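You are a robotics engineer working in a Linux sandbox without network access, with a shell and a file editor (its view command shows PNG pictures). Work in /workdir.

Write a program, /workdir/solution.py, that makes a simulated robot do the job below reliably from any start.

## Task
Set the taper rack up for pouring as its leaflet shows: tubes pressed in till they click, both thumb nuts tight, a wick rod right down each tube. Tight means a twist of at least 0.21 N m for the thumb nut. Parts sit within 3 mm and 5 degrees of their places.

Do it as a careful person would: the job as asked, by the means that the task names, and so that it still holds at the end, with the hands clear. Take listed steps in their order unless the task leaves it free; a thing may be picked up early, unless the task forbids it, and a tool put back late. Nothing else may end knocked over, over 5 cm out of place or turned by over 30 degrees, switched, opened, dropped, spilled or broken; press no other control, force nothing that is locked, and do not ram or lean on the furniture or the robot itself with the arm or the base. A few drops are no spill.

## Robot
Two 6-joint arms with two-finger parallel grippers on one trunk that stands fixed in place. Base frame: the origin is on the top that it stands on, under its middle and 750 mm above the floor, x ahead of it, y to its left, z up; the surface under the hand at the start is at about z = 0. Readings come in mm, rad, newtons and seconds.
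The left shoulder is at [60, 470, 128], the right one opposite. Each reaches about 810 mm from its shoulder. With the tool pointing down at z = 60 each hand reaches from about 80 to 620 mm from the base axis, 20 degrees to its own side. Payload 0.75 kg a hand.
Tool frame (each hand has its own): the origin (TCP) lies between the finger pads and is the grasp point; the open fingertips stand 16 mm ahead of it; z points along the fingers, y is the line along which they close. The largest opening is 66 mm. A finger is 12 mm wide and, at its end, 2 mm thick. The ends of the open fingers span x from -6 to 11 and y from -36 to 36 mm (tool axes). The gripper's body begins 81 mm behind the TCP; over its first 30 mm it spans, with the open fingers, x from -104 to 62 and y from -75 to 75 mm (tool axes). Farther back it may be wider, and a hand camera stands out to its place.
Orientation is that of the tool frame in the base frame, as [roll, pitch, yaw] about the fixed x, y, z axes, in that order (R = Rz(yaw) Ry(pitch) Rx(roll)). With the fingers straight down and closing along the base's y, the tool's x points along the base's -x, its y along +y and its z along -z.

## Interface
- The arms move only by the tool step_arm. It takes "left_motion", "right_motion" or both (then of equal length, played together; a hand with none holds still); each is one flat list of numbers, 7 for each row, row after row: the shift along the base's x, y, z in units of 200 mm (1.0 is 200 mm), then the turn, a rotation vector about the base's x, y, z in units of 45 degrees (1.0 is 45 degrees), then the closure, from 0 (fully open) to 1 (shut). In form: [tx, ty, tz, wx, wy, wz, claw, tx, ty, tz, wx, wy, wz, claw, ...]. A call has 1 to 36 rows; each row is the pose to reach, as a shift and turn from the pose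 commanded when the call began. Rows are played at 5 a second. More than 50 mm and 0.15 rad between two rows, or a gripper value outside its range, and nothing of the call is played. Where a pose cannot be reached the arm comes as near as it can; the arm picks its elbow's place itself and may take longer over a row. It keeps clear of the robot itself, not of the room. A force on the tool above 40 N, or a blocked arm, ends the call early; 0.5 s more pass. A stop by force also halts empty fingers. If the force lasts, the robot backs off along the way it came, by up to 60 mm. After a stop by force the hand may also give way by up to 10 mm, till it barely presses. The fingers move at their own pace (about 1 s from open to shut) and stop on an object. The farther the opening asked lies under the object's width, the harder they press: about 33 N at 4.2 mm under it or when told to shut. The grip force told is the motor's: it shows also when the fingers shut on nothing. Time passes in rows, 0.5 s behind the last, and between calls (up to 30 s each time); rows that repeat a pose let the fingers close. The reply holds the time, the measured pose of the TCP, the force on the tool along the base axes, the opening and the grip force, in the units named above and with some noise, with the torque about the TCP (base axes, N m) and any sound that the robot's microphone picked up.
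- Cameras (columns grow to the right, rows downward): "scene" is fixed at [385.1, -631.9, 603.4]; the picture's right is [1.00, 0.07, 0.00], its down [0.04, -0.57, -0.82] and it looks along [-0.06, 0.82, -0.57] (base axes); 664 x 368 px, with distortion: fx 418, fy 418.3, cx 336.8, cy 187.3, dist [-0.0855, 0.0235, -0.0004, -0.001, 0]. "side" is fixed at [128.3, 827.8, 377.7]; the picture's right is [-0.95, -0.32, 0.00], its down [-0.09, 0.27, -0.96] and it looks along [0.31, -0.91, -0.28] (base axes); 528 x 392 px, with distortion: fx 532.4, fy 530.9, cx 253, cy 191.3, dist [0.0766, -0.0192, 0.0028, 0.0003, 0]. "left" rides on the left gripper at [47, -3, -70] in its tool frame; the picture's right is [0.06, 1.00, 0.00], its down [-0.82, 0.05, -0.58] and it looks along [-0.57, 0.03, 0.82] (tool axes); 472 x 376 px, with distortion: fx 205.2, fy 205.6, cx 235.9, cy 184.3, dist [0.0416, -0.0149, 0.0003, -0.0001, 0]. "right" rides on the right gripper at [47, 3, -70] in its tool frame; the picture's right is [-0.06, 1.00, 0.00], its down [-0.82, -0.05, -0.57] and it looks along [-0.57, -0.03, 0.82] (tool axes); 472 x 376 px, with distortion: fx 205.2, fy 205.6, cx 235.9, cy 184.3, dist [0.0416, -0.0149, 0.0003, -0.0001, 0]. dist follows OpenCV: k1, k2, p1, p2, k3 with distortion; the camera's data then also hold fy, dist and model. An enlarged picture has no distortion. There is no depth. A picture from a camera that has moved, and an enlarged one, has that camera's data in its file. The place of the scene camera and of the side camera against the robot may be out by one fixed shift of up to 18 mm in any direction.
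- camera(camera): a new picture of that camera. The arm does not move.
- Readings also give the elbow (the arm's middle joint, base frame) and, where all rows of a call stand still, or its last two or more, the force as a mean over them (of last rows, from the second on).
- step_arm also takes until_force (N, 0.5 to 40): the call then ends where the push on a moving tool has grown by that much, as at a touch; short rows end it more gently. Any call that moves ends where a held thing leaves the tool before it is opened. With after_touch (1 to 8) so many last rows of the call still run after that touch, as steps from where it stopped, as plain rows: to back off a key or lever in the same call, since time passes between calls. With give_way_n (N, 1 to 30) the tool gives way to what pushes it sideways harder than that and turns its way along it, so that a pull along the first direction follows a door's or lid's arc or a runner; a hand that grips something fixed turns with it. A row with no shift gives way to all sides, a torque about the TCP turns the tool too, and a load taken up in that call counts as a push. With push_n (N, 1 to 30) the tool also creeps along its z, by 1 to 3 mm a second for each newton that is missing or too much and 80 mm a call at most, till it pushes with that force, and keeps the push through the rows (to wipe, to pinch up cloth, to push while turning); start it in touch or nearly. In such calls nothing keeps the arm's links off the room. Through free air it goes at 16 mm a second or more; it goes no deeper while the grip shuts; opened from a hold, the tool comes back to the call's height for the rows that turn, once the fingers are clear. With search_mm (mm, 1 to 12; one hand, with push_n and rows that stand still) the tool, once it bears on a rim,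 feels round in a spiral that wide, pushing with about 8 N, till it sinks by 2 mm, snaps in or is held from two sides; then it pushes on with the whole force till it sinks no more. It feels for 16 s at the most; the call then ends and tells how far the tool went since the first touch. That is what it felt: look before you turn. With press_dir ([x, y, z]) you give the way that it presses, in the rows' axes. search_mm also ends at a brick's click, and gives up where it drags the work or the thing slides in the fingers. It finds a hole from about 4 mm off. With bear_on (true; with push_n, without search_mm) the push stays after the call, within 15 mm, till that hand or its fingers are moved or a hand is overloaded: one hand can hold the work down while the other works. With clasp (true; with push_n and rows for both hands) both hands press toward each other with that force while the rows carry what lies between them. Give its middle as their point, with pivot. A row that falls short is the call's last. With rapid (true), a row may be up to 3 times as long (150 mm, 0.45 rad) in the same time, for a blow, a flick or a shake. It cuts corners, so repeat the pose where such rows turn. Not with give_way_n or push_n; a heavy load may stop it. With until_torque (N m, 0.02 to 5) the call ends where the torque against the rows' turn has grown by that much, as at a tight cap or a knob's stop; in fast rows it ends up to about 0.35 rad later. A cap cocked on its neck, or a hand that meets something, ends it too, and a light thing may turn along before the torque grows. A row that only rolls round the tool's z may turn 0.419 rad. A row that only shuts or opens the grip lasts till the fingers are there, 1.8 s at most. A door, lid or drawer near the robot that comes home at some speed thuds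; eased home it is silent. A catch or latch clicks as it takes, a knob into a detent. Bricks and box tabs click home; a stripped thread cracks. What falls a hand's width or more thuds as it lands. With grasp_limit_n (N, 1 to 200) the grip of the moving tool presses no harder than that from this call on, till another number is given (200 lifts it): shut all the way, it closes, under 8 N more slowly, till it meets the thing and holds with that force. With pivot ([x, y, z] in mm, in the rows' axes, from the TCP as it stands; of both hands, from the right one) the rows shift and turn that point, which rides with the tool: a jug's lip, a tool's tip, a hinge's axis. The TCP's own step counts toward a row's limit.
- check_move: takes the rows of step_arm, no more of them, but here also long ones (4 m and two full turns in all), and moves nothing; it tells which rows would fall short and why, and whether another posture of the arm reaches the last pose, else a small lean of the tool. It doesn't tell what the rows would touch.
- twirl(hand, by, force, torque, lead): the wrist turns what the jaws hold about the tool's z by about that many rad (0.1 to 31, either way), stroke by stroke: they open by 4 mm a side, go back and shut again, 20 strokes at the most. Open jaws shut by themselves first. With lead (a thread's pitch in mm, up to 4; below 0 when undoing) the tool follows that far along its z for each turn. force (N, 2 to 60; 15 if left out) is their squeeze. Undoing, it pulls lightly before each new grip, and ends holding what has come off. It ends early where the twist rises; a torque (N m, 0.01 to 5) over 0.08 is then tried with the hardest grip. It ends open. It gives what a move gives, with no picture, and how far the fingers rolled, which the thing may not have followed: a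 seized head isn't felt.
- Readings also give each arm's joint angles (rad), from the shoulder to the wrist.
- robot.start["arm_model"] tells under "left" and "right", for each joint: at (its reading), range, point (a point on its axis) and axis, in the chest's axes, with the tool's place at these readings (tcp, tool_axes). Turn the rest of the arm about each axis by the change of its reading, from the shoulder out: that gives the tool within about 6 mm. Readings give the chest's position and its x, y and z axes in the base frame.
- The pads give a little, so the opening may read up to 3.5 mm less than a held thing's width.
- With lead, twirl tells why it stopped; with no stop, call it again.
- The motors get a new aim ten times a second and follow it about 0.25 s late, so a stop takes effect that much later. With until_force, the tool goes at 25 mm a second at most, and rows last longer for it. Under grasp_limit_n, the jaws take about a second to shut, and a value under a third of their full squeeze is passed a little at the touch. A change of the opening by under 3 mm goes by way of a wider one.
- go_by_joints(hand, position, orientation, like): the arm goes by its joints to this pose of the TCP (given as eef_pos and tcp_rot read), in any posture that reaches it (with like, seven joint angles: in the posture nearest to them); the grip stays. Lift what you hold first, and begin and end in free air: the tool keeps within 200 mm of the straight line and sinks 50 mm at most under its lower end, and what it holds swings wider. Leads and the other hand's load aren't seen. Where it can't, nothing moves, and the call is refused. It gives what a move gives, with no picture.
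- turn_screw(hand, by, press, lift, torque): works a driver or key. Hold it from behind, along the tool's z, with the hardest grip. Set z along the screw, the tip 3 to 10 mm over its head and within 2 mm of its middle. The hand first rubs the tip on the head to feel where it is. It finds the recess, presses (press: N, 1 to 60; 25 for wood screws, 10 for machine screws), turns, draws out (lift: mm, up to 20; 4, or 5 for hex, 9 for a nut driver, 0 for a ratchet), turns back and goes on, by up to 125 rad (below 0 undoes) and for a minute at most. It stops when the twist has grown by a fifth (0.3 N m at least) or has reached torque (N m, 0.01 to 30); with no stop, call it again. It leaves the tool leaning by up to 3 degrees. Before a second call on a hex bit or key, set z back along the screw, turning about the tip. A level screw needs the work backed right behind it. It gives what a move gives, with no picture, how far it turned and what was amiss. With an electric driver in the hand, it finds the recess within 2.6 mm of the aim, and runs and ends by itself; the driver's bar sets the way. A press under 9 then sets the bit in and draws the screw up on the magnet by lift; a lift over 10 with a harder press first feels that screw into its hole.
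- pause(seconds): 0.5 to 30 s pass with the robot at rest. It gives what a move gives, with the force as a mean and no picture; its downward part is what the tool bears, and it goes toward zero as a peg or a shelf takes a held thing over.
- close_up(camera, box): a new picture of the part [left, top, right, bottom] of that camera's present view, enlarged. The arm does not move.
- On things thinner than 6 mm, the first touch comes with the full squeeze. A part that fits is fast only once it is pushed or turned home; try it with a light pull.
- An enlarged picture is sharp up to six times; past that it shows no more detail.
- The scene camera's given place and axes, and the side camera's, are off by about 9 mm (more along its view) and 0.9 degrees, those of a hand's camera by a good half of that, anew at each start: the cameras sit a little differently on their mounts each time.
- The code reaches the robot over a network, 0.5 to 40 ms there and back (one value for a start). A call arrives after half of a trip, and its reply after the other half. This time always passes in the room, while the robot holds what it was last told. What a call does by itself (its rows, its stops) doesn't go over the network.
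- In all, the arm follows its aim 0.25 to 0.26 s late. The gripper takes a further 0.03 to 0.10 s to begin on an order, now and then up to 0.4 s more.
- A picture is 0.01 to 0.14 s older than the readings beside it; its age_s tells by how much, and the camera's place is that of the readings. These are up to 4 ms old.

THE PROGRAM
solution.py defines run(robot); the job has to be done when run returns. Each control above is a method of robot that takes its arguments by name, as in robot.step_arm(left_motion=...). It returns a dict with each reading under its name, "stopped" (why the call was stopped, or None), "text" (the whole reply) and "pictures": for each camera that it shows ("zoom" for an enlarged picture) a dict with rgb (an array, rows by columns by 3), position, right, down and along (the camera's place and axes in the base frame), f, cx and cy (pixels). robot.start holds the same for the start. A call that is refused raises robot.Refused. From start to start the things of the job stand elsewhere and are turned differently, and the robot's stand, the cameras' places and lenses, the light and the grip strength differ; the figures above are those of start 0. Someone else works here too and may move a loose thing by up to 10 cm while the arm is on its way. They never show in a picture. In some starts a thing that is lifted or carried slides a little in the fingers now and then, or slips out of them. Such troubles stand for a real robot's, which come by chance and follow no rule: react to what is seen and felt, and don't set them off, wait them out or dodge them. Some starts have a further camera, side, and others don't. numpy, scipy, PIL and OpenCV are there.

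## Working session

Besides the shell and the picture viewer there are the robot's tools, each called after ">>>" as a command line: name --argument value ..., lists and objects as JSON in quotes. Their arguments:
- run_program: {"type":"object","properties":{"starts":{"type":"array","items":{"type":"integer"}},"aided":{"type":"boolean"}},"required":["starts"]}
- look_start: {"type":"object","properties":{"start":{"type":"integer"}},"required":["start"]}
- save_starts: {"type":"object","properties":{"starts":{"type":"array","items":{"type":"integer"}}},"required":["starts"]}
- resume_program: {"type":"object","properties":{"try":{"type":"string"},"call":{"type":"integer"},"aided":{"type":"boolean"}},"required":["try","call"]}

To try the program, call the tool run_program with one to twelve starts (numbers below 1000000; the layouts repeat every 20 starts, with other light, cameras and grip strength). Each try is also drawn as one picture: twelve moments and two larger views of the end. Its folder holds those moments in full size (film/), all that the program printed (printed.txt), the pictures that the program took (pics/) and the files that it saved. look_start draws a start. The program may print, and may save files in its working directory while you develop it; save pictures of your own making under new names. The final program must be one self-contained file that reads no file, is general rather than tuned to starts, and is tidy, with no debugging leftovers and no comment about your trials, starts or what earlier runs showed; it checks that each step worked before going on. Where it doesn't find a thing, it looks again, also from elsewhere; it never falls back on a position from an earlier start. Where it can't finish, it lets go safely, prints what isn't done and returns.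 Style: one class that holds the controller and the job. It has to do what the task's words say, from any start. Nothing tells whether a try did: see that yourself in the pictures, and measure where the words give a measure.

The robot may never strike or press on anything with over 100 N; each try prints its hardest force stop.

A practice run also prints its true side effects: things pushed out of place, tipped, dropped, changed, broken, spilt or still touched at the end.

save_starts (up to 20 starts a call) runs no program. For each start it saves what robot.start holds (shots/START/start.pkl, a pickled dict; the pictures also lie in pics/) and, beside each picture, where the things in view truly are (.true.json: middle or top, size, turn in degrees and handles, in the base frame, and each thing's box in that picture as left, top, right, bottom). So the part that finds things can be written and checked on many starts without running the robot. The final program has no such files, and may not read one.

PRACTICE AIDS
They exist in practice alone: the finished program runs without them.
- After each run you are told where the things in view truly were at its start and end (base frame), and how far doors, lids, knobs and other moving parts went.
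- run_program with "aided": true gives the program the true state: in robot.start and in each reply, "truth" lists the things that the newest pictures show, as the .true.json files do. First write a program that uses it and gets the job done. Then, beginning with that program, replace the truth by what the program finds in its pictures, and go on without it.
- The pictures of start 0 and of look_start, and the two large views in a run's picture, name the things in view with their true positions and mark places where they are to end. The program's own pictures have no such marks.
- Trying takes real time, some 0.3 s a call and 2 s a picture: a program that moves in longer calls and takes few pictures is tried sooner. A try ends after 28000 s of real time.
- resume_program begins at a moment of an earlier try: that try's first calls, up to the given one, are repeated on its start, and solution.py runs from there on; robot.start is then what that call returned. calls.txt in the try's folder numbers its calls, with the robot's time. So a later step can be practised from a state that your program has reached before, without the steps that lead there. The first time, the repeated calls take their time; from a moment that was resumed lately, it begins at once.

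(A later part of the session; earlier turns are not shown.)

```bash
cd /workdir; cat src/2vis.py src/3shapes.py src/4find.py
```

```text
# A shape is a list of edges that show in pictures and a list of solids that hide edges.

def line(a, b, step=6.0):
    a, b = np.array(a, float), np.array(b, float)
    count = max(2, int(np.linalg.norm(b - a) / step))
    return 'fixed', a + np.outer((np.arange(count) + 0.5) / count, b - a), np.tile(unit(b - a), (count, 1))


def ring(x, y, z, radius, count=24):
    angle = np.arange(count) * 2 * np.pi / count
    cos, sin = np.cos(angle), np.sin(angle)
    return 'fixed', np.c_[x + radius * cos, y + radius * sin, z + 0 * cos], np.c_[-sin, cos, 0 * cos]


def flanks(x, y, low, high, radius, step=5.0):
    count = max(2, int((high - low) / step))
    return 'flanks', np.array([x, y]), radius, low + (high - low) * (np.arange(count) + 0.5) / count


def frame(half_x, half_y, z, step=6.0):
    corners = [(half_x, half_y, z), (-half_x, half_y, z), (-half_x, -half_y, z), (half_x, -half_y, z)]
    return [line(corners[i - 1], corners[i], step) for i in range(4)]


def slab(half_x, half_y, low, high, step=6.0):
    uprights = [line((i * half_x, j * half_y, low), (i * half_x, j * half_y, high), step)
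                for i in (-1, 1) for j in (-1, 1)]
    return frame(half_x, half_y, low, step) + frame(half_x, half_y, high, step) + uprights


def box(low, high):
    return 'box', np.array(low, float), np.array(high, float)


def drum(x, y, low, high, radius):
    return 'drum', np.array([x, y, low], float), np.array([radius, radius, high], float)


def edge_points(edges, eye):
    """Points and tangents of the edges as they lie for a camera at eye, and the edge of each."""
    points, tangents = [], []
    for edge in edges:
        if edge[0] == 'fixed':
            points.append(edge[1])
            tangents.append(edge[2])
            continue
        _, middle, radius, heights = edge
        toward = eye[:2] - middle
        half = np.arccos(min(1.0, radius / (np.linalg.norm(toward) + 1e-9)))
        angle = np.repeat(heading(toward) + np.array([half, -half]), len(heights))
        points.append(np.c_[middle + radius * np.c_[np.cos(angle), np.sin(angle)], np.tile(heights, 2)])
        tangents.append(np.outer(np.repeat([1, -1], len(heights)), UP))
    return np.vstack(points), np.vstack(tangents), np.repeat(np.arange(len(points)), [len(p) for p in points])


def hidden(points, eye, solids, grow=-0.4):
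    """Which points lie behind one of the solids, seen from eye."""
    ray, out = eye - points, np.zeros(len(points), bool)
    with np.errstate(all='ignore'):
        for kind, low, high in solids:
            one, two = (low - grow - points) / ray, (high + grow - points) / ray
            enter, leave = np.minimum(one, two), np.maximum(one, two)
            if kind == 'drum':
                off, run = points[:, :2] - low[:2], ray[:, :2]
                a, b = (run * run).sum(1), (off * run).sum(1)
                root = np.sqrt(b * b - a * ((off * off).sum(1) - (high[0] + grow) ** 2))
                enter[:, :2], leave[:, :2] = ((-b - root) / a)[:, None], ((root - b) / a)[:, None]
            enter, leave = enter.max(1), leave.min(1)
            out |= (enter < leave) & (leave > 0) & (enter < 1)
    return out


# A shot is one picture with its lens data and the mask of the fingers.

def pixels(shot, points):
    depth = np.maximum(points[..., 2], 1.0)
    x, y = points[..., 0] / depth, points[..., 1] / depth
    if 'dist' in shot:
        k1, k2, p1, p2 = (float(k) for k in shot['dist'][:4])
        square = np.minimum(x * x + y * y, 2.5)
        gain = 1 + square * (k1 + square * k2)
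        x, y = (x * gain + 2 * p1 * x * y + p2 * (square + 2 * x * x),
                y * gain + 2 * p2 * x * y + p1 * (square + 2 * y * y))
    return np.stack([shot['f'] * x + shot['cx'], shot.get('fy', shot['f']) * y + shot['cy']], -1)


def rays(shot, spots):
    lens = np.array([[shot['f'], 0, shot['cx']], [0, shot.get('fy', shot['f']), shot['cy']], [0, 0, 1]])
    ideal = cv2.undistortPoints(np.array(spots, float).reshape(-1, 1, 2), lens, shot.get('dist'))[:, 0]
    return np.c_[ideal, np.ones(len(ideal))]


def in_view(shot, points, margin=4):
    spots = pixels(shot, points)
    height, width = shot['mask'].shape
    inside = (points[:, 2] > 10) & (spots > margin).all(1) & (spots < (width - 1 - margin, height - 1 - margin)).all(1)
    inside[inside] = ~shot['mask'][spots[inside, 1].astype(int), spots[inside, 0].astype(int)]
    return inside


def normals_of(shot, points, tangents):
    return unit(pixels(shot, points + 0.1 * tangents) - pixels(shot, points))[:, ::-1] * (1, -1)


def visible_edges(shape, seen, blockers=()):
    """Edge points, tangents and edge numbers of a shape at pose seen (camera axes) that nothing hides."""
    eye = inv(seen)[:3, 3]
    points, tangents, number = edge_points(shape[0], eye)
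    keep = ~hidden(points, eye, shape[1])
    for solids, where, grow in blockers:
        keep &= ~hidden(carry(inv(where) @ seen, points), inv(where)[:3, 3], solids, grow)
    return points[keep], tangents[keep], number[keep]


def nearest_edges(shot, spots, normals, span):
    """Offset along each normal to the likeliest picture edge, and that edge's contrast."""
    steps = np.arange(-np.ceil(span) - 1, np.ceil(span) + 1.1, 0.5)
    along = normals[:, ::-1] * (1, -1)
    profile = 0
    for side in (-1.2, 0, 1.2):
        at = ((spots + side * along)[:, None] + steps[None, :, None] * normals[:, None]).astype(np.float32)
        profile = profile + cv2.remap(shot['image'], at, None, cv2.INTER_CUBIC, borderMode=cv2.BORDER_REPLICATE) / 3
    slope = np.linalg.norm(profile[:, 2:] - profile[:, :-2], axis=2)
    contrast = slope[:, 1:-1] / (profile[:, 2:-2].mean(2) + 40)
    steps = steps[2:-2]
    peak = (slope[:, 1:-1] >= slope[:, 2:]) & (slope[:, 1:-1] > slope[:, :-2])
    best = (peak * contrast / (contrast + 0.1) * np.exp(-(steps / span) ** 2)).argmax(1)
    row = np.arange(len(spots))
    a, b, c = (slope[row, best + k] for k in range(3))
    offset = steps[best] + np.clip(0.25 * (a - c) / np.minimum(a - 2 * b + c, -1e-6), -0.5, 0.5)
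    return offset, (contrast * peak)[row, best]


def edge_field(shot, blur):
    """Strength of picture edges in eight directions, blurred, with a border of zeros."""
    if 'field' not in shot:
        image = cv2.GaussianBlur(np.log(shot['image'] + 20), (0, 0), 0.7)
        dx, dy = cv2.Sobel(image, -1, 1, 0) / 8, cv2.Sobel(image, -1, 0, 1) / 8
        xx, xy, yy = (dx * dx).sum(2), (dx * dy).sum(2), (dy * dy).sum(2)
        across = [np.sqrt(np.abs(xx * np.cos(a) ** 2 + xy * np.sin(2 * a) + yy * np.sin(a) ** 2), dtype=np.float32)
                  for a in np.arange(8) * np.pi / 8]
        layers = np.maximum(np.stack([across[k] - across[k - 4] for k in range(8)], -1), 0)
        shot['field'] = {0: layers / (layers + 0.04) * ~shot['mask'][..., None]}
    if blur not in shot['field']:
        soft = cv2.GaussianBlur(shot['field'][0], (0, 0), blur) * np.sqrt(blur)
        shot['field'][blur] = np.pad(soft, ((1, 1), (1, 1), (0, 0)))
    return shot['field'][blur]


def search(shape, seen, cov, shot, blockers, rng, count=1500):
    """Annealed particle search round the expected pose; returns a few good, distinct poses."""
    points, tangents, _ = visible_edges(shape, seen, blockers)
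    keep = carry(seen, points)[:, 2] > 20
    keep[keep] = (np.abs(pixels(shot, carry(seen, points[keep])) - (shot['cx'], shot['cy'])) < 320).all(1)
    if keep.sum() < 10:
        return [seen]
    keep = rng.permutation(np.nonzero(keep)[0])[:160]
    points, tangents = points[keep], tangents[keep]
    normals = normals_of(shot, carry(seen, points), tangents @ seen[:3, :3].T)
    layer = np.round(heading(normals.T) * 8 / np.pi).astype(int) % 8
    root, last = np.linalg.cholesky(cov), np.array(shot['mask'].shape[::-1]) + 1

    def merit(draws, blur):
        twists = draws @ root.T
        axes = (seen[:3, :3] @ Rotation.from_rotvec(twists[:, :3]).as_matrix()).astype(np.float32)
        moved = points.astype(np.float32) @ axes.transpose(0, 2, 1)
        moved += carry(seen, twists[:, 3:]).astype(np.float32)[:, None]
        at = np.clip((pixels(shot, moved) + 1.5).astype(int), 0, last)
        return edge_field(shot, blur)[at[..., 1], at[..., 0], layer].mean(1) - 0.002 * (draws ** 2).sum(1)

    draws = rng.normal(size=(3 * count, 6))
    for blur in (5, 5, 3, 3, 2, 2, 1, 1):
        elite = draws[np.argsort(-merit(draws, blur))[:count // 15]]
        one, two, three = (elite[rng.integers(len(elite), size=count)] for _ in range(3))
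        draws = np.vstack([elite, one + rng.uniform(0, 0.6, (count, 1)) * (two - three)
                           + rng.normal(size=(count, 6)) * 0.01 * blur])
    found = []
    for draw in draws[np.argsort(-merit(draws, 1))[:count // 10]]:
        there = seen @ twisted(root @ draw)
        spots = pixels(shot, carry(there, points))
        if len(found) < 4 and all(np.linalg.norm(spots - other, axis=1).mean() > 2 for _, other in found):
            found.append((there, spots))
    return [there for there, _ in found]


def refine(shape, seen, prior, cov, shots, blockers=(), spans=(4, 2.5, 1.5, 1.5)):
    """Fits a shape's edges to the shots. Returns its pose, the share of edges found and their information."""
    stiffness, share, information = np.linalg.inv(cov), 0.0, np.zeros((6, 6))
    for span in spans:
        points, tangents, _ = visible_edges(shape, seen, blockers)
        matches, total = [], 0
        for shot in shots:
            keep = np.nonzero(in_view(shot, carry(seen, points)))[0]
            if len(keep) == 0:
                continue
            there, slack = carry(seen, points[keep]), np.sqrt(shot['zoom'])
            spots, normals = pixels(shot, there), normals_of(shot, there, tangents[keep] @ seen[:3, :3].T)
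            offset, contrast = nearest_edges(shot, spots, normals, span * slack)
            good = contrast > 0.02
            total += len(keep)
            matches.append((shot, points[keep][good], (spots + offset[:, None] * normals)[good],
                            normals[good] / slack, contrast[good] / (contrast[good] + 0.04)))
        if sum(len(match[1]) for match in matches) < 12:
            return seen, 0.0, np.zeros((6, 6))
        for _ in range(3):
            rows, misses = [], []
            for shot, own, goal, normals, _ in matches:
                there = carry(seen, own)
                spots = pixels(shot, there)
                slope = np.stack([((pixels(shot, there + 0.01 * axis) - spots) * normals).sum(1) * 100
                                  for axis in seen[:3, :3].T], 1)
                rows.append(np.c_[np.cross(own, slope), slope])
                misses.append(((goal - spots) * normals).sum(1))
            rows, misses = np.vstack(rows), np.concatenate(misses)
            weight = np.concatenate([match[4] for match in matches]) / (1 + (misses / (0.45 * span)) ** 2) ** 2
            information = (rows.T * weight) @ rows
            pull = (rows.T * weight) @ misses - stiffness @ twist_of(inv(prior) @ seen)
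            seen = seen @ twisted(np.linalg.solve(information + stiffness, pull))
        share = np.exp(-(misses / 0.8) ** 2).sum() / total
    return seen, share, information


# The parts, each in its own frame: z up, from the table for things that stand, from the top for tubes and rods.

HOLES, POSTS, SLOTS = (-60, -20, 20, 60), (-115, 115), ((-28, -28), (-28, 28), (28, 28), (28, -28))
BASE_TOP, SHOULDER_TOP, TUBE_TOP, STUD_TOP = 20.0, 98.0, 105.2, 118.0
PLATE_TOP, ROD_TOP, TUBE_LENGTH, ROD_LENGTH, PITCH = 106.0, 140.0, 96.0, 126.0, 1.25


def finger_shape(gap):
    edges = []
    for side in (-1, 1):
        outer, near, far = np.array([[8.28, gap / 2 + 1.61, 16], [8.28, gap / 2, 16], [-1.65, gap / 2, 16]])
        corners = np.array([outer + (7.8, 18, -40), outer, near, far, far + (-23.7, 6.6, -65)]) * (1, side, 1)
        edges += [line(corners[0], corners[1], 2), line(corners[2], corners[3], 1.5), line(corners[3], corners[4], 2.5)]
    return edges, []


def finger_mask(shot, mount, gap):
    hull = np.array([[8.3, 1.6, 16], [8.3, 0, 16], [-1.7, 0, 16], [-27, 7, -55], [18, 26, -35], [24, 40, -45],
                     [10, 70, -70], [-27, 50, -80], [-27, 7, -80]]) + (0, gap / 2, 0)
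    mask, lens = np.zeros(shot['rgb'].shape[:2], np.uint8), {key: shot[key] for key in ('f', 'cx', 'cy')}
    for side in (-1, 1):
        corners = carry(inv(mount), hull * (1, side, 1))
        corners[:, 2] = np.maximum(corners[:, 2], 5)
        cv2.fillConvexPoly(mask, cv2.convexHull(np.round(pixels(lens, corners)).astype(np.int32)), 1)
    return cv2.dilate(mask, np.ones((7, 7))) > 0


def rack_shape():
    edges = frame(135, 30, 2) + frame(134.8, 29.9, 19.6) + [ring(x, 0, 19.85, 8.05) for x in HOLES]
    solids = [box((-134.3, -29.3, 2), (134.3, 29.3, 19.6))]
    for x in POSTS:
        edges += [flanks(x, 0, 24, 96, 7.9), ring(x, 0, 19.9, 7.9, 16), ring(x, 0, 97.8, 7.9),
                  flanks(x, 0, 100, 116, 3.9, 3), ring(x, 0, STUD_TOP, 2.9, 12)]
        solids += [drum(x, 0, BASE_TOP, 97.8, 7.9), drum(x, 0, SHOULDER_TOP, 116.5, 3.9)]
    return edges, solids


def trough_shape():
    def rim(half_x, half_y, z):
        return ([line((i * half_x, -20, z), (i * half_x, 20, z)) for i in (-1, 1)]
                + [line((-72, j * half_y, z), (72, j * half_y, z)) for j in (-1, 1)])

    edges = frame(130, 24.8, 0) + rim(78.7, 24.8, 19.6) + rim(76.3, 22.35, 19.6) + rim(76.3, 22.35, 7.6)
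    edges += rim(78.7, 24.8, 7.6)[:2] + [ring(x, 0, 7.6, 12) for x in HOLES] + [ring(x, 0, 7.6, 4.8) for x in POSTS]
    solids = [box((-130, -24.8, 0), (130, 24.8, 7.6))]
    for i in (-1, 1):
        edges += [line((i * 130, -24.8, 7.6), (i * 130, 24.8, 7.6))]
        edges += [line((i * 130, j * 24.8, 7.6), (i * 80, j * 24.8, 7.6)) for j in (-1, 1)]
        solids += [box((-78.7, i * 23.6 - 1.25, 0), (78.7, i * 23.6 + 1.25, 19.6)),
                   box((i * 77.5 - 1.25, -24.8, 0), (i * 77.5 + 1.25, 24.8, 19.6))]
    return edges, solids


def block_shape(height):
    return slab(50, 50, 0, height, 4), [box((-50, -50, 0), (50, 50, height))]


def tube_shape():
    edges = [flanks(0, 0, -84, -2, 10.95, 4), ring(0, 0, 0, 8.5), ring(0, 0, -0.5, 10.8), ring(0, 0, -85, 10.9)]
    return edges, [drum(0, 0, -85, 0, 10.95)]


def rod_shape():
    edges = [flanks(0, 0, -16, -2, 5.9, 1.5), ring(0, 0, 0, 4.5), ring(0, 0, -1.7, 5.9), ring(0, 0, -17.6, 5.9),
             flanks(0, 0, -30, -19, 1.5, 3), flanks(0, 0, -92, -50, 1.5, 4)]
    return edges, [drum(0, 0, -17.6, -1.7, 5.9), drum(0, 0, -48, -31, 7), drum(0, 0, -126, -18, 1.5)]


def nut_shape():
    edges = [ring(0, 0, 16, 13.05, 36), ring(0, 0, 16, 4.3), ring(0, 0, 4.65, 13.55, 36), flanks(0, 0, 5, 15, 13.55, 2)]
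    return edges, [drum(0, 0, 4.65, 15.3, 13.45)]


def joined(shape, part, place, with_edges=True):
    """A shape with a part added at a place."""
    place = np.array(place, float)
    edges = [(edge[0], edge[1] + place, edge[2]) if edge[0] == 'fixed'
             else (edge[0], edge[1] + place[:2], edge[2], edge[3] + place[2]) for edge in part[0] if with_edges]
    solids = [(kind, low + place, high + (place if kind == 'box' else UP * place)) for kind, low, high in part[1]]
    return shape[0] + edges, shape[1] + solids


def surface(solids):
    """Points on the solids, dense enough to test the hand against."""
    points = []
    for kind, low, high in solids:
        if kind == 'drum':
            points += [ring(*low[:2], z, high[0], 12)[1] for z in np.arange(high[2], low[2], -12)]
        else:
            x, y = np.meshgrid(*(np.linspace(a, b, int((b - a) / 8) + 2) for a, b in zip(low[:2], high[:2])))
            points.append(np.c_[x.ravel(), y.ravel(), np.full(x.size, high[2])])
    return np.vstack(points)


def clearance(tool, gap, points):
    """Least distance from the gripper at this pose to the points; below zero where one lies inside it."""
    x, y, z = carry(inv(tool), points).T
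    back, y = 16 - z, np.abs(y)
    finger = [np.maximum(x - 9 - 0.2 * back, -0.94 * (x + 3 + 0.37 * back)),
              np.maximum(0.9 * (y - gap / 2 - 2 - 0.5 * back), gap / 2 - y), np.maximum(-back, back - 97)]
    body = [np.abs(x + 21) - 83, y - 75, z + 81]
    camera = [np.abs(x - 52) - 22, y - 25, z + 56]
    sides = np.array([finger, body, camera])
    return (np.linalg.norm(np.maximum(sides, 0), axis=1) + np.minimum(sides.max(1), 0)).min(initial=99)


def footprint_gap(thing, where, points):
    """Level distance from a thing's outline to each point."""
    return np.linalg.norm(np.maximum(np.abs(carry(inv(where), points)[:, :2]) - thing.size[:2], 0), axis=1)


# First sight of a thing: a patch of its colour and size in a top view of the table.

def likeness(name, red, green, blue):
    """How much colours, relative to the table's, look like the thing's."""
    light = (red + green + blue) / 3 + 0.02
    reddish = np.clip((red - green) / light * 4 - 1.4, 0, 1)
    if name == 'trough':
        return reddish
    if name == 'rack':
        return np.clip((0.65 - light) * 5, 0, 1) * np.clip(2 - (red - blue) / light * 6, 0, 1)
    return np.clip((red - blue) / light * 6 - 0.6, 0, 1) * (1 - reddish)


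def patch_scores(top, shown, cell, thing):
    """How well a rectangle of the thing's colour fits at each cell, and at which yaw."""
    like = (likeness(thing.name, *(top / np.median(top[shown], 0)).transpose(2, 0, 1)) * shown).astype(np.float32)
    half_x, half_y, _ = thing.size
    span = int(np.hypot(half_x + 20, half_y + 20) / cell)
    u, v = np.meshgrid(*2 * [np.arange(-span, span + 1) * cell])
    yaws, scores = np.arange(0, thing.period, 6 * DEG), []
    for yaw in yaws:
        cos, sin = np.cos(yaw), np.sin(yaw)
        out = np.maximum(np.abs(u * cos + v * sin) - half_x, np.abs(v * cos - u * sin) - half_y)
        inner, outer = out < 0, (out > 5) & (out < 18)
        scores.append(cv2.filter2D(like, -1, inner / inner.sum() - outer / outer.sum(), borderType=cv2.BORDER_CONSTANT))
    return np.max(scores, 0), yaws[np.argmax(scores, 0)]


def disc_scores(top, shown, cell):
    """How well an even, brassy or glaring disc with a dark hole, on bare table, fits at each cell."""
    colour = np.log(top + 10)
    face, round_it = (np.array([np.roll(colour, np.round(at[:2] / cell).astype(int), (0, 1))
                                for at in ring(0, 0, 0, radius, 12)[1]]) for radius in (9, 26))
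    middle, ground = face.mean(0), np.median(round_it, 0)
    contrast = np.linalg.norm(ground - middle, axis=2)
    uneven = sum(np.sort(np.linalg.norm(a - b, axis=3), 0)[8] for a, b in ((face, middle), (round_it, ground)))
    cast = ground - np.median(colour[shown], 0)
    strange = 2 * np.ptp(cast, axis=2) + np.abs(cast.mean(2)) / 2
    hole, tint = (middle - colour).mean(2), (middle - ground) @ (0.6, 0.5, -1)
    score = np.clip(hole * 4, 0, 1) * np.clip(tint * 10 + 0.8, 0, 1) * contrast / (contrast + 2 * uneven + 0.05)
    return score * shown / (1 + strange ** 2), 0 * score


def sightings(shot, camera, thing):
    """Likely places of a thing in a shot, as (score, x, y, yaw)."""
    cell, found = 2 if thing.name == 'nut' else 4, []
    x, y = np.meshgrid(np.arange(20, 560, cell), np.arange(-400, 540, cell))
    points = carry(inv(camera), np.c_[x.ravel(), y.ravel(), np.full(x.size, thing.size[2])])
    shown = in_view(shot, points, 1).reshape(x.shape)
    if shown.mean() < 0.01:
        return found
    top = cv2.remap(shot['image'], pixels(shot, points).reshape(*x.shape, 2).astype(np.float32), None, cv2.INTER_LINEAR)
    score, yaw = disc_scores(top, shown, cell) if thing.name == 'nut' else patch_scores(top, shown, cell, thing)
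    while score.max() > 0.2 and len(found) < 4:
        at = np.unravel_index(score.argmax(), score.shape)
        found.append((score[at], x[at], y[at], yaw[at]))
        score[np.hypot(x - x[at], y - y[at]) < sum(thing.size[:2])] = 0
    return found
```

```bash
cd /workdir; cat src/5job.py
```

```text
SAFE_HEIGHT, ROD_GRIP, ROD_RELEASE, WRIST_FRICTION = 160.0, 9.0, 162.0, 0.05
SURVEY = [('left', 130, 230, 0), ('left', 130, 230, 18), ('right', 130, -130, 0), ('right', 130, -130, 18)]
FURTHER_SURVEY = [('left', 300, 300, 8), ('right', 300, -200, 8), ('left', 260, 90, 10), ('left', 150, 420, 5),
                  ('right', 150, -300, 5)]


class Job:
    """Controller of both arms, and the job. A step that goes amiss raises RuntimeError."""

    def __init__(self, robot):
        self.robot, self.reading = robot, robot.start
        self.latched, self.tubes_in, self.nuts_on = 0, [], []
        self.left, self.right = self.arms = [arm_of(robot.start, hand) for hand in ('left', 'right')]
        self.state, self.cov = np.zeros(20), np.diag(np.tile(FLAW_SPREAD, 2) ** 2)
        self.rng = np.random.default_rng(0)
        for k, arm in enumerate(self.arms):
            arm.flaws, arm.lens = slice(10 * k, 10 * k + 10), robot.start['pictures'][arm.hand]
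            arm.claw, arm.way, arm.aim, arm.load, arm.parked = 0.0, np.zeros(6), self.read(arm)[:3, :3], None, False
            given = pose_of(arm.lens['position'], [arm.lens[key] for key in ('right', 'down', 'along')])
            arm.mount = inv(self.read(arm)) @ given
        self.things = []
        self.rack = self.new_thing('rack', rack_shape(), (135, 30, 20), np.pi)
        self.rod_block = self.new_thing('rod block', block_shape(40), (50, 50, 40), np.pi / 2)
        self.tube_block = self.new_thing('tube block', block_shape(22), (50, 50, 22), np.pi / 2)
        self.trough = self.new_thing('trough', trough_shape(), (130, 25, 10), np.pi)
        self.nuts = [self.new_thing('nut', nut_shape(), (14, 14, 15), 0.1) for _ in POSTS]
        self.tube_block.parts = [(tube_shape(), (*slot, 107)) for slot in SLOTS]
        self.rod_block.parts = [(rod_shape(), (*slot, 134)) for slot in SLOTS]

    def new_thing(self, name, shape, size, period):
        """A thing on the table; its x, y and yaw join the arms' flaws in the Kalman filter's state."""
        first = len(self.state)
        self.state, self.cov = np.pad(self.state, (0, 3)), np.pad(self.cov, (0, 3))
        self.things.append(SimpleNamespace(name=name, shape=shape, size=size, period=period, parts=[], pose=None,
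                                           focus=size[2], slot=slice(first, first + 3)))
        return self.things[-1]

    # Readings

    def call(self, name, **arguments):
        try:
            reply = getattr(self.robot, name)(**arguments)
        except self.robot.Refused as refusal:
            raise RuntimeError(f'the robot refused a call: {refusal}') from refusal
        if 'left_eef_pos' in reply:
            self.reading = reply
        heard = str(reply.get('heard'))
        self.latched += heard.count('snap') - heard.count('pop')
        return reply

    def sense(self, arm, name):
        return np.array(self.reading[f'{arm.hand}_{name}'])

    def angles(self, arm):
        return self.sense(arm, 'joint angles')[JOINTS]

    def read(self, arm):
        return pose(self.sense(arm, 'eef_pos'), Rotation.from_euler('xyz', self.sense(arm, 'tcp_rot')).as_matrix())

    def error(self, arm, angles):
        """How far the tool truly lies from where it is read, as far as the pictures have shown."""
        tool, jacobian = forward(arm, angles)
        return apart(tool, forward(arm, angles + flaw_effects(jacobian) @ self.state[arm.flaws])[0])

    def tool(self, arm):
        return nudged(self.read(arm), self.error(arm, self.angles(arm)))

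    # Motion. Friction leaves each joint a dead band behind its command; arm.way tells on which side.

    def angles_for(self, arm, goal):
        rounding = apart(self.read(arm), forward(arm, self.angles(arm))[0])
        angles = posture(arm, goal)[0]
        for _ in range(3):
            angles = solve(arm, nudged(goal, rounding - self.error(arm, angles)), angles)[0]
        return angles

    def play(self, arm, twists, **options):
        """One row for each twist; arm.aim follows the commanded axes."""
        rows = [np.r_[twist[3:] / 200, twist[:3] / (45 * DEG), arm.claw] for twist in twists]
        reply = self.call('step_arm', **{f'{arm.hand}_motion': np.ravel(rows).tolist()}, **options)
        reset = 'now the measured' in (reply['stopped'] or '')
        arm.aim = self.read(arm)[:3, :3] if reset else turn(twists[-1][:3]) @ arm.aim
        return reply

    def step(self, arm, twists, **options):
        """Plays turns and shifts from the commanded pose, with further rows where a step is too long."""
        path = [np.zeros(6)]
        for twist in twists:
            change = twist - path[-1]
            count = 1 + int(max(np.linalg.norm(change[:3]) / 0.145, np.linalg.norm(change[3:]) / 48))
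            path += list(np.linspace(path[-1], twist, count + 1)[1:])
        return self.play(arm, path[1:37], **options)

    def glide(self, arm, end, pace, **options):
        """A straight, eased move of the TCP to these joint angles, led by the joints' dead bands."""
        start = self.angles(arm)
        first, jacobian = forward(arm, start)
        before, lead = first, arm.way * dead_band(jacobian)
        whole = apart(first, forward(arm, end)[0])
        count = int(min(30, 1 + max(np.linalg.norm(whole[3:]) / pace, np.linalg.norm(whole[:3]) / 0.085)))
        way, twists = arm.way, []
        for part in np.r_[np.arange(1, count + 1) / count, 1]:
            part = part * part * (3 - 2 * part)
            there, jacobian = forward(arm, start + part * (end - start))
            there[:3, 3] = first[:3, 3] + part * whole[3:]
            way = np.clip(way + np.linalg.lstsq(jacobian, apart(before, there), rcond=None)[0] / 0.002, -1, 1)
            twists.append(apart(first, there) + jacobian @ (way * dead_band(jacobian) - lead))
            before = there
        arm.way, arm.parked = way, False
        return self.step(arm, twists, **options)

    def travel(self, arm, goal, pace=28.0, **options):
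        start, end = self.angles(arm), self.angles_for(arm, goal)
        if np.linalg.norm(end - start) > 2.6:
            self.glide(arm, (start + end) / 2, pace, **options)
        return self.glide(arm, end, pace, **options)

    def lowest(self, arm):
        """The lowest point of the fingers or of what they hold, in tool axes."""
        return arm.load.tip if arm.load else np.array([0.0, 0.0, 16.0])

    def aloft(self, arm, goal):
        """The pose over this one at which the hand and its load pass above everything."""
        tip = self.lowest(arm)
        return leaned(arm, raised(goal, max(0, SAFE_HEIGHT - carry(goal, tip)[2])), tip)

    def rise(self, arm):
        if carry(self.tool(arm), self.lowest(arm))[2] < SAFE_HEIGHT - 15:
            self.travel(arm, self.aloft(arm, self.tool(arm)))

    def park(self, arm):
        if not arm.parked:
            self.rise(arm)
            side = np.sign(arm.shoulder[1])
            self.travel(arm, pose((290, 400 * side, 280), tool_axes(-20 * DEG * side)))
            arm.parked = True

    def fly(self, arm, goal, **options):
        """Up, across and down to a pose, with the other arm out of the way."""
        self.park(self.right if arm is self.left else self.left)
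        self.rise(arm)
        via = self.aloft(arm, goal)
        reply = self.travel(arm, via)
        return self.travel(arm, goal, 16, **options) if np.abs(via - goal).max() > 1e-6 else reply

    def approach(self, arm, goal):
        """Straight to a pose if the hand is close to it, else through the free air above."""
        off = apart(self.tool(arm), goal)
        if np.linalg.norm(off[3:5]) < 15 and np.linalg.norm(off[:3]) < 0.3:
            return self.travel(arm, goal, 12)
        return self.fly(arm, goal)

    def settle(self, arm, goal, points, tolerance=0.45):
        """Brings points of the tool (tool axes) over their goals. Each try comes in slowly and from the side
        that the joints turn from on the way down, so that their friction acts alike every time."""
        down = np.where(self.angles_for(arm, raised(goal, -10)) > self.angles_for(arm, goal), 1, -1)
        for _ in range(8):
            here, jacobian = forward(arm, self.angles(arm))
            band = dead_band(jacobian)
            angles = self.angles_for(arm, goal) + (down - arm.way) * band
            reply = self.step(arm, [apart(here, forward(arm, angles - down * (2 * band + 0.016) * part)[0])
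                                    for part in (1, 1, 0.7, 0.45, 0.25, 0.1, 0, 0)])
            arm.way = down
            if reply['stopped'] or self.sense(arm, 'ft_force')[2] > 8:
                raise RuntimeError('the hand met something in its way')
            miss = np.atleast_2d(carry(self.tool(arm), points) - carry(goal, points))
            if np.linalg.norm(miss[:, :2], axis=1).max() < tolerance and np.abs(miss[:, 2]).max() < 2:
                break
            tolerance *= 1.12

    def sink(self, arm, depth, force, pace=1.5):
        """Straight down, till the push has grown by force; tells whether it has."""
        depths = np.linspace(0, depth, min(35, int(depth / pace) + 1) + 1)[1:]
        return bool(self.step(arm, [np.r_[np.zeros(5), -z] for z in depths], until_force=force)['stopped'])

    def take_aim(self, arm):
        """Commands the pose that is read, so that the commanded axes are known exactly."""
        place, angles = self.sense(arm, 'eef_pos') + 8 * UP, self.sense(arm, 'tcp_rot')
        self.call('go_by_joints', hand=arm.hand, position=place.tolist(), orientation=angles.tolist(),
                  like=self.sense(arm, 'joint angles').tolist())
        arm.aim, arm.way = Rotation.from_euler('xyz', angles).as_matrix(), np.zeros(6)

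    def roll(self, arm, angle, pace=0.41, **options):
        """Turns the last joint alone, clockwise as the hand sees it."""
        angles = np.linspace(0, angle, int(abs(angle) / pace) + 2)[1:]
        return self.play(arm, [np.r_[arm.aim[:, 2] * wrap(part), 0, 0, 0] for part in angles], **options)

    def jaws(self, arm, gap, **options):
        arm.claw = float(np.clip(1 - gap / 66, 0, 1))
        return self.step(arm, [np.zeros(6)] * 2, **options)

    # Seeing

    def shoot(self, arm, points=None):
        """A picture of the hand's camera; given points in the base frame, an enlarged one round them."""
        if points is None:
            picture = self.call('camera', camera=arm.hand)['pictures'][arm.hand]
        else:
            size = np.array(arm.lens['rgb'].shape[1::-1])
            spots = np.clip(pixels(arm.lens, carry(inv(self.tool(arm) @ arm.mount), points)), 0, size)
            half = size * np.clip(((np.ptp(spots, axis=0) + 24) / size).max(), 1 / 6, 0.6) / 2
            middle = np.clip((spots.min(0) + spots.max(0)) / 2, half, size - half)
            corners = np.r_[middle - half, middle + half].astype(int).tolist()
            picture = self.call('close_up', camera=arm.hand, box=corners)['pictures']['zoom']
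        shot = dict(picture, image=picture['rgb'].astype(np.float32), zoom=picture['f'] / arm.lens['f'],
                    arm=arm, read=self.read(arm), angles=self.angles(arm))
        shot['mask'] = finger_mask(shot, arm.mount, self.sense(arm, 'finger_gap'))
        return shot

    def camera(self, shot):
        return nudged(shot['read'], self.error(shot['arm'], shot['angles'])) @ shot['arm'].mount

    def fit(self, shape, expected, cov, shots, blockers=()):
        """The best fit of a shape near its expected pose in camera axes: pose, share of edges found, information."""
        starts = [expected] + search(shape, expected, cov, shots[0], blockers, self.rng)
        fits = [refine(shape, start, expected, cov, shots[:1], blockers) for start in starts]
        best = max(fits, key=lambda fit: fit[1])
        return refine(shape, best[0], expected, cov, shots, blockers) if len(shots) > 1 else best

    def calibrate(self, arm):
        """Finds how the camera sits on the hand from the outline of the open fingers."""
        tips = carry(self.tool(arm), [(8, -45, 16), (8, 45, 16), (-10, 0, -10)])
        shots = [dict(shot, mask=shot['mask'] & False) for shot in (self.shoot(arm), self.shoot(arm, tips))]
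        cov = adjoint(arm.mount) @ spread(0.4, (4, 4, 8)) @ adjoint(arm.mount).T
        seen, share, _ = self.fit(finger_shape(66), inv(arm.mount), cov, shots)
        if share > 0.7:
            arm.mount = inv(seen)
        return share > 0.7

    def where(self, thing):
        return flat(*self.state[thing.slot])

    def whole(self, thing):
        """A thing's shape with the solids of the parts that stand in it."""
        shape = thing.shape
        for part, place in thing.parts:
            shape = joined(shape, part, place, False)
        return shape

    def extent(self, thing):
        return carry(self.where(thing), surface(self.whole(thing)[1]))

    def blockers(self, shot, but=None):
        """What may hide edges in a shot: solids, their pose in camera axes, and a margin."""
        arm, to_camera = shot['arm'], inv(self.camera(shot))
        found = [(self.whole(thing)[1], to_camera @ self.where(thing), 1.0) for thing in self.things
                 if thing is not but and thing.pose is not None]
        return found + ([(arm.load.shape[1], inv(arm.mount) @ arm.load.held, 1.5)] if arm.load else [])

    def suppose(self, thing, place, doubt):
        """Starts a thing's estimate afresh."""
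        self.state[thing.slot] = place
        self.cov[thing.slot, :] = self.cov[:, thing.slot] = 0
        self.cov[thing.slot, thing.slot] = np.diag(np.square(doubt))

    def locate(self, thing, shots):
        """Fits a thing in shots from one pose, and learns its place and the arm's flaws from that."""
        arm, where = shots[0]['arm'], self.where(thing)
        camera, jacobian = self.camera(shots[0]), forward(arm, shots[0]['angles'])[1]
        from_tool = adjoint(inv(where) @ pose(shots[0]['read'][:3, 3]))
        effect = np.zeros((6, len(self.state)))
        effect[:, arm.flaws] = -from_tool @ jacobian @ flaw_effects(jacobian)
        effect[:, thing.slot] = adjoint(pose(axes=where[:3, :3].T))[:, [3, 4, 2]]
        cov = effect @ self.cov @ effect.T + from_tool @ spread(0.2, 0.7) @ from_tool.T
        expected = inv(camera) @ where
        seen, share, information = self.fit(self.whole(thing), expected, cov, shots, self.blockers(shots[0], thing))
        if share < (0.63 if thing.name == 'nut' else 0.55):
            return False
        self.state = self.state + self.cov @ effect.T @ np.linalg.solve(cov, twist_of(inv(expected) @ seen))
        gain = np.linalg.solve(np.eye(6) + information @ cov, information)
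        self.cov = self.cov - self.cov @ effect.T @ gain @ effect @ self.cov
        thing.pose = self.camera(shots[0]) @ seen
        return True

    def look(self, arm, thing, focus=None):
        """Locates a thing from where the hand is; returns the shots, or None if it is not where it was."""
        self.cov[thing.slot, thing.slot] += np.diag([2, 2, 0.015]) ** 2
        shots = [self.shoot(arm), self.shoot(arm, self.extent(thing) if focus is None else focus)]
        return shots if self.locate(thing, shots) else None

    def spot(self, shape, expected, cov, shots, but=None):
        """Pose of a part in the base frame, and the share of its edges found."""
        camera = self.camera(shots[0])
        seen, share, _ = self.fit(shape, inv(camera) @ expected, cov, shots, self.blockers(shots[0], but))
        return camera @ seen, share

    def slots(self, block, shots):
        """Fits the block's kind of part in each of its slots: (share of edges found, slot, pose), best first."""
        parts, found = block.parts, []
        shape, (_, _, top) = parts[0]
        lean = 1.5 if block is self.rod_block else 0.7
        foot = adjoint(pose((0, 0, block.size[2] - top)))
        cov = foot @ spread((lean, lean, 0.01), (0.6, 0.6, 0.5)) @ foot.T
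        for slot in SLOTS:
            block.parts = [(shape, (*other, top)) for other in SLOTS if other != slot]
            where, share = self.spot(shape, block.pose @ pose((*slot, top)), cov, shots)
            found.append((share, (*slot, top), where))
        block.parts = parts
        return sorted(found, key=lambda entry: -entry[0])

    def view(self, arm, point, distance, azimuth, tilt=0.0):
        """Brings a point into the free part of the hand's picture, leaning as little as the reach allows."""
        axes, aim = tool_axes(azimuth, tilt), arm.mount[:3, 3] + distance * unit(np.array([-0.2, 0, 1]))
        goal = leaned(arm, pose(point - axes @ aim, axes), aim, 570)
        self.fly(arm, self.aloft(arm, goal))

    def view_thing(self, arm, thing):
        x, y, yaw = self.state[thing.slot]
        point = np.array([x, y, thing.focus])
        azimuth = bearing(arm, point)
        if thing.period > 2:
            azimuth += wrap(yaw + np.pi / 2 - azimuth, np.pi)
        self.view(arm, point, 240, azimuth)

    def nearest_arm(self, point):
        return min(self.arms, key=lambda arm: reach(arm, point))

    def overview(self, hand, x, y, tilt):
        arm, axes = getattr(self, hand), tool_axes(0, tilt * DEG)
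        self.rise(arm)
        self.travel(arm, leaned(arm, pose(np.array([x, y, 400]) - axes @ arm.mount[:3, 3], axes)))
        return self.shoot(arm)

    def room_round(self, thing, point):
        """Level distance from a point to the nearest known thing but this one."""
        return min([footprint_gap(other, self.where(other), [point])[0] for other in self.things
                    if other is not thing and other.pose is not None], default=np.inf)

    def pick_out(self, thing, shots, arm=None):
        """Takes a close look at the likeliest sightings of a thing till one fits it."""
        tried = []
        for _, x, y, yaw in sorted((seen for shot in shots for seen in sightings(shot, self.camera(shot), thing)), reverse=True):
            point = np.array([x, y, 0])
            if len(tried) == 3 or any(np.hypot(x - u, y - v) < 25 for u, v in tried) or self.room_round(thing, point) < 12:
                continue
            tried.append((x, y))
            looker = arm or self.nearest_arm(point)
            self.suppose(thing, (x, y, yaw), (20, 20, 0.12))
            self.view_thing(looker, thing)
            shot, known = self.shoot(looker), (self.state.copy(), self.cov.copy())
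            if self.locate(thing, [shot]) and self.room_round(thing, self.where(thing)[:3, 3]) > 8:
                if not thing.parts or self.slots(thing, [shot, self.shoot(looker, self.extent(thing))])[0][0] > 0.55:
                    return True
            (self.state, self.cov), thing.pose = known, None
        return False

    def find(self, thing, shots=(), arm=None):
        """Finds a thing in the given shots, or else in new ones from above the whole table."""
        thing.pose = None
        if self.pick_out(thing, shots, arm):
            return
        for hand, *place in SURVEY + FURTHER_SURVEY:
            self.park(self.right if hand == 'left' else self.left)
            if self.pick_out(thing, [self.overview(hand, *place)], arm):
                return
        raise RuntimeError(f'the {thing.name} is not to be seen')

    def inspect(self, arm, thing):
        """Close shots of a thing, after finding it again if it has been moved."""
        for _ in range(3):
            if thing.pose is not None:
                self.view_thing(arm, thing)
                shots = self.look(arm, thing)
                if shots:
                    return shots
            point = self.where(thing)[:3, 3]
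            self.view(arm, point, 400, bearing(arm, point))
            self.find(thing, [self.shoot(arm)], arm)
        raise RuntimeError(f'the {thing.name} does not show clearly')

    def survey(self):
        shots = []
        for arm in self.arms:
            self.rise(arm)
        for hand, *place in SURVEY:
            shots.append(self.overview(hand, *place))
            arm = shots[-1]['arm']
            if not getattr(arm, 'calibrated', False):
                arm.calibrated = self.calibrate(arm)
        self.find(self.rack, shots, self.left)
        self.find(self.tube_block, shots[:2], self.left)
        self.inspect(self.right, self.rack)
        self.find(self.rod_block, shots[2:], self.right)
        for thing in [self.trough] + self.nuts:
            self.find(thing, shots)
```

```bash
cd /workdir; cat src/6steps.py
```

```text
    # Gripping and carrying

    def obstacles(self, but=None, axis=None):
        """Points on everything that stands on the table, but for one thing and for what is gripped at an upright axis."""
        points = np.vstack([self.extent(thing) for thing in self.things if thing is not but and thing.pose is not None])
        return points if axis is None else points[np.linalg.norm(points[:, :2] - axis[:2], axis=1) > 13]

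    def best_pose(self, arm, poses, gap, points, most=580, height=0):
        """Of (cost, pose) pairs, the cheapest one that the arm reaches, also that much higher, with room for the hand."""
        points, rated = points[np.linalg.norm(points - poses[0][1][:3, 3], axis=1) < 230], []
        for cost, goal in poses:
            length = stretch(arm, raised(goal, height))
            if length < most:
                room = min(clearance(raised(goal, z), gap, points) for z in (0, 12, 30, 60))
                rated.append((cost + max(0, length - 555) / 40 + max(0, 9 - room) / 3 + 10 * (room < 1), goal))
        for cost, goal in sorted(rated, key=lambda pair: pair[0]):
            angles, miss = posture(arm, goal)
            if miss < 1 and angles[2] < 2.75:
                return cost, goal
        return np.inf, None

    def around(self, arm, point, tilts, span=150):
        """(cost, pose) pairs for the TCP at a point, facing all ways, with these tilts in degrees."""
        return [(abs(off) / 120 + tilt / 40, pose(point, tool_axes(bearing(arm, point) + off * DEG, tilt * DEG)))
                for tilt in tilts for off in range(-span, span + 1, 10)]

    def grasp(self, arm, goal, gap, shape, where, tip, width, but=None):
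        """Comes down on a part that stands at pose where, shuts the fingers and checks what they hold."""
        arm.claw, grip = 1 - gap / 66, inv(where) @ goal
        self.approach(arm, leaned(arm, raised(goal, 45)))
        shots = [self.shoot(arm), self.shoot(arm, carry(where, surface(shape[1])))]
        lever = adjoint(pose(grip[:3, 3]))
        where, share = self.spot(shape, where, lever @ spread(0.6, 1.8) @ lever.T, shots, but)
        if share < 0.42:
            raise RuntimeError('the part is no longer where it was seen')
        goal = pose(carry(where, grip[:3, 3]), turn(UP * apart(goal, where @ grip)[2]) @ goal[:3, :3])
        self.settle(arm, leaned(arm, raised(goal, 34)), (0, 0, 0), 1.0)
        if self.travel(arm, goal, 6, until_force=10)['stopped']:
            raise RuntimeError('the fingers met something on the way down')
        self.jaws(arm, 0, grasp_limit_n=200)
        if not width - 4.5 < self.sense(arm, 'finger_gap') < width + 2:
            raise RuntimeError('the fingers did not shut on the part')
        held = inv(self.tool(arm)) @ where
        held[1, 3] -= carry(held, grip[:3, 3])[1]
        arm.load = SimpleNamespace(shape=shape, held=held, width=width, own_tip=np.array(tip, float), tip=carry(held, tip))

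    def lift(self, arm, height):
        self.travel(arm, leaned(arm, raised(self.tool(arm), height), self.lowest(arm), 595), 7)

    def holds(self, arm):
        return arm.load is not None and self.sense(arm, 'finger_gap') > arm.load.width - 6

    def check_load(self, arm, shots, cov):
        """Measures how the part lies in the fingers."""
        load = arm.load
        if not self.holds(arm):
            raise RuntimeError('the part has left the fingers')
        lever = adjoint(pose(inv(load.held)[:3, 3]))
        seen, share, _ = self.fit(load.shape, inv(arm.mount) @ load.held, lever @ cov @ lever.T, shots)
        if share > 0.45:
            load.held = arm.mount @ seen
            load.tip = carry(load.held, load.own_tip)
        return share > 0.45

    def upright(self, arm, goal, seat):
        """The tool pose nearest to goal that holds the part along the seat's z with its tip at the seat."""
        axis = goal[:3, :3] @ arm.load.held[:3, 2]
        axes = turn(unit(np.cross(axis, seat[:3, 2])) * np.arccos(min(1, axis @ seat[:3, 2]))) @ goal[:3, :3]
        return pose(seat[:3, 3] - axes @ arm.load.tip, axes)

    def tip_from(self, arm, seat):
        return carry(inv(seat) @ self.tool(arm), self.lowest(arm))

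    def release(self, arm, gap, height=45):
        self.jaws(arm, gap)
        arm.load = None
        self.lift(arm, height)

    def standing_parts(self, arm, block):
        """Poses of the parts that stand in a block."""
        found = self.slots(block, self.inspect(arm, block))[:len(block.parts)]
        block.parts = [(block.parts[0][0], slot) for _, slot, _ in found]
        return [where for _, _, where in found]

    def plan_pick(self, arm, places, tilt, depth, gap):
        """Cost, number and tool pose of the handiest of these upright parts, gripped that far under its top."""
        plans = []
        for k, where in enumerate(places):
            poses = self.around(arm, carry(where, (0, 0, -depth)), [tilt])
            cost, goal = self.best_pose(arm, poses, gap, self.obstacles(axis=where[:3, 3]), 590, 40)
            plans.append((cost + reach(arm, where[:3, 3]) / 200, k, goal))
        return min(plans, key=lambda plan: plan[0])

    def take_from(self, arm, block, goal, depth, gap, length, width):
        """Takes a part out of a block, with the tool tilted as at the goal."""
        places = self.standing_parts(arm, block)
        _, k, pick = self.plan_pick(arm, places, np.arccos(-goal[2, 2]) / DEG, depth, gap)
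        if pick is None:
            raise RuntimeError(f'the {block.name} is out of reach')
        part = block.parts.pop(k)
        try:
            self.grasp(arm, pick, gap, part[0], places[k], (0, 0, -length), width)
        finally:
            block.parts += [] if arm.load else [part]
        self.lift(arm, 45)

    def add_to_rack(self, shape, place):
        self.rack.shape = joined(self.rack.shape, shape, place)

    def on_rack(self, x, z):
        return self.rack.pose @ pose((x, 0, z))

    # The rack: slid a little toward the robot where its posts or holes are out of easy reach

    def strain(self, where):
        """By how much the work on a rack that stands there lies beyond the arms' easy reach."""
        posts, holes = (carry(where, [(x, 0, 0) for x in xs]) for xs in (POSTS, HOLES))
        rods = self.where(self.rod_block)[:3, 3]
        far = [np.min([reach(arm, posts) for arm in self.arms], 0).max(), reach(self.left, holes).max(),
               np.min([np.maximum(reach(arm, holes), reach(arm, rods)) for arm in self.arms], 0).max()]
        return np.maximum(np.array(far) - (535, 595, 645), 0) @ (2, 1, 1)

    def plan_slide(self):
        """The best free place for the rack near the one where it was found, or None to leave it."""
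        here, points = self.state[self.rack.slot], self.obstacles(but=self.rack)
        trough = [self.where(self.trough)[:3, 3]]
        places = [self.rack.home + (x, y, yaw * DEG) for x in range(-42, 43, 7) for y in range(-42, 43, 7)
                  for yaw in range(-24, 25, 4) if np.hypot(x, y) < 43]
        costs = [self.strain(flat(*place)) + np.abs(place - here) @ (0.1, 0.1, 12) + 12 for place in places]
        least, beside = (min(most, footprint_gap(self.rack, flat(*here), near).min() - 1)
                         for most, near in ((18, points), (66, trough)))
        for k in np.argsort(costs):
            if costs[k] > self.strain(flat(*here)):
                return None
            way = [flat(*place) for place in np.linspace(here, places[k], 5)]
            if (min(footprint_gap(self.rack, where, points).min() for where in way) > least
                    and footprint_gap(self.rack, way[-1], trough)[0] > beside):
                return way[-1]
        return None

    def slide_rack(self):
        arm, rack = self.left, self.rack
        if not hasattr(rack, 'home'):
            rack.home = self.state[rack.slot].copy()
        for _ in range(2):
            if self.plan_slide() is None:
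                return
            self.inspect(arm, rack)
            place, where = self.plan_slide(), self.where(rack)
            if place is None:
                return
            move, points = place @ inv(where), self.obstacles()
            grips = [where @ flat(0, 0, yaw) @ pose((x, 0, 21), tool_axes(0)) for yaw in (0, np.pi) for x in (-28, -20, -12)]
            poses = [(abs(wrap(heading(-grip[:3, 0]) - bearing(arm, grip[:3, 3]))) / 2, grip) for grip in grips
                     if stretch(arm, move @ grip) < 595]
            pick = self.best_pose(arm, poses, 66, points[points[:, 2] > 21], 595, 30)[1] if poses else None
            if pick is None:
                return
            self.grasp(arm, pick, 66, rack.shape, rack.pose, (0, 0, 0), 60, rack)
            self.travel(arm, raised(move @ self.tool(arm), 2), 4, until_force=15)
            self.suppose(rack, self.state[rack.slot] + apart(where, self.tool(arm) @ arm.load.held)[[3, 4, 2]], (4, 4, 0.05))
            self.release(arm, 66)
            self.inspect(arm, rack)

    # Tubes

    def set_tube(self, x):
        arm, depth = self.left, 15
        poses = self.around(arm, carry(self.where(self.rack), (x, 0, TUBE_TOP - depth)), range(0, 41, 5), 90)
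        goal = self.best_pose(arm, poses, 30, self.obstacles(), height=30)[1]
        if goal is None:
            raise RuntimeError('the rack is out of reach')
        if not arm.load:
            self.take_from(arm, self.tube_block, goal, depth, 40, TUBE_LENGTH, 22)
        seat = self.where(self.rack) @ pose((x, 0, BASE_TOP))
        self.fly(arm, leaned(arm, self.upright(arm, goal, raised(seat, 28)), arm.load.tip), until_force=10)
        shots = self.look(arm, self.rack, carry(seat, surface([box((-50, -50, 0), (50, 50, 0)), drum(0, 0, 0, 125, 12)])))
        if not shots:
            self.inspect(arm, self.rack)
            raise RuntimeError('the rack was not where it had been seen')
        self.check_load(arm, shots, spread((3, 3, 0.01), (2, 2, 6)))
        seat, latched = self.on_rack(x, BASE_TOP), self.latched
        self.settle(arm, self.upright(arm, goal, raised(seat, 4)), arm.load.tip)
        for depth, force in ((26, 9), (8, 12)):
            self.sink(arm, depth, force)
            if self.latched > latched:
                self.release(arm, 30)
                self.tubes_in.append(x)
                self.add_to_rack(tube_shape(), (x, 0, TUBE_TOP))
                return
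        raise RuntimeError('the tube does not click in')

    def press_tubes(self):
        """Presses on the rim of one tube after the other till every one that was heard to pop out has clicked again."""
        arm = self.left
        for x in self.tubes_in * 2:
            if self.latched >= len(self.tubes_in):
                return
            arm.claw, tips = 1 - 13 / 66, np.array([3.0, 0.0, 16.0])
            self.inspect(arm, self.rack)
            poses = [(cost, goal @ pose(-tips)) for cost, goal in
                     self.around(arm, self.on_rack(x, TUBE_TOP + 3)[:3, 3], range(0, 21, 4), 90)]
            goal = self.best_pose(arm, poses, 13, self.obstacles(but=self.rack), 595, 25)[1]
            self.fly(arm, raised(goal, 25))
            self.settle(arm, raised(goal, 12), tips)
            self.sink(arm, 24, 11)
            self.lift(arm, 40)
        if self.latched < len(self.tubes_in):
            raise RuntimeError('a tube that has popped out does not click in again')
```

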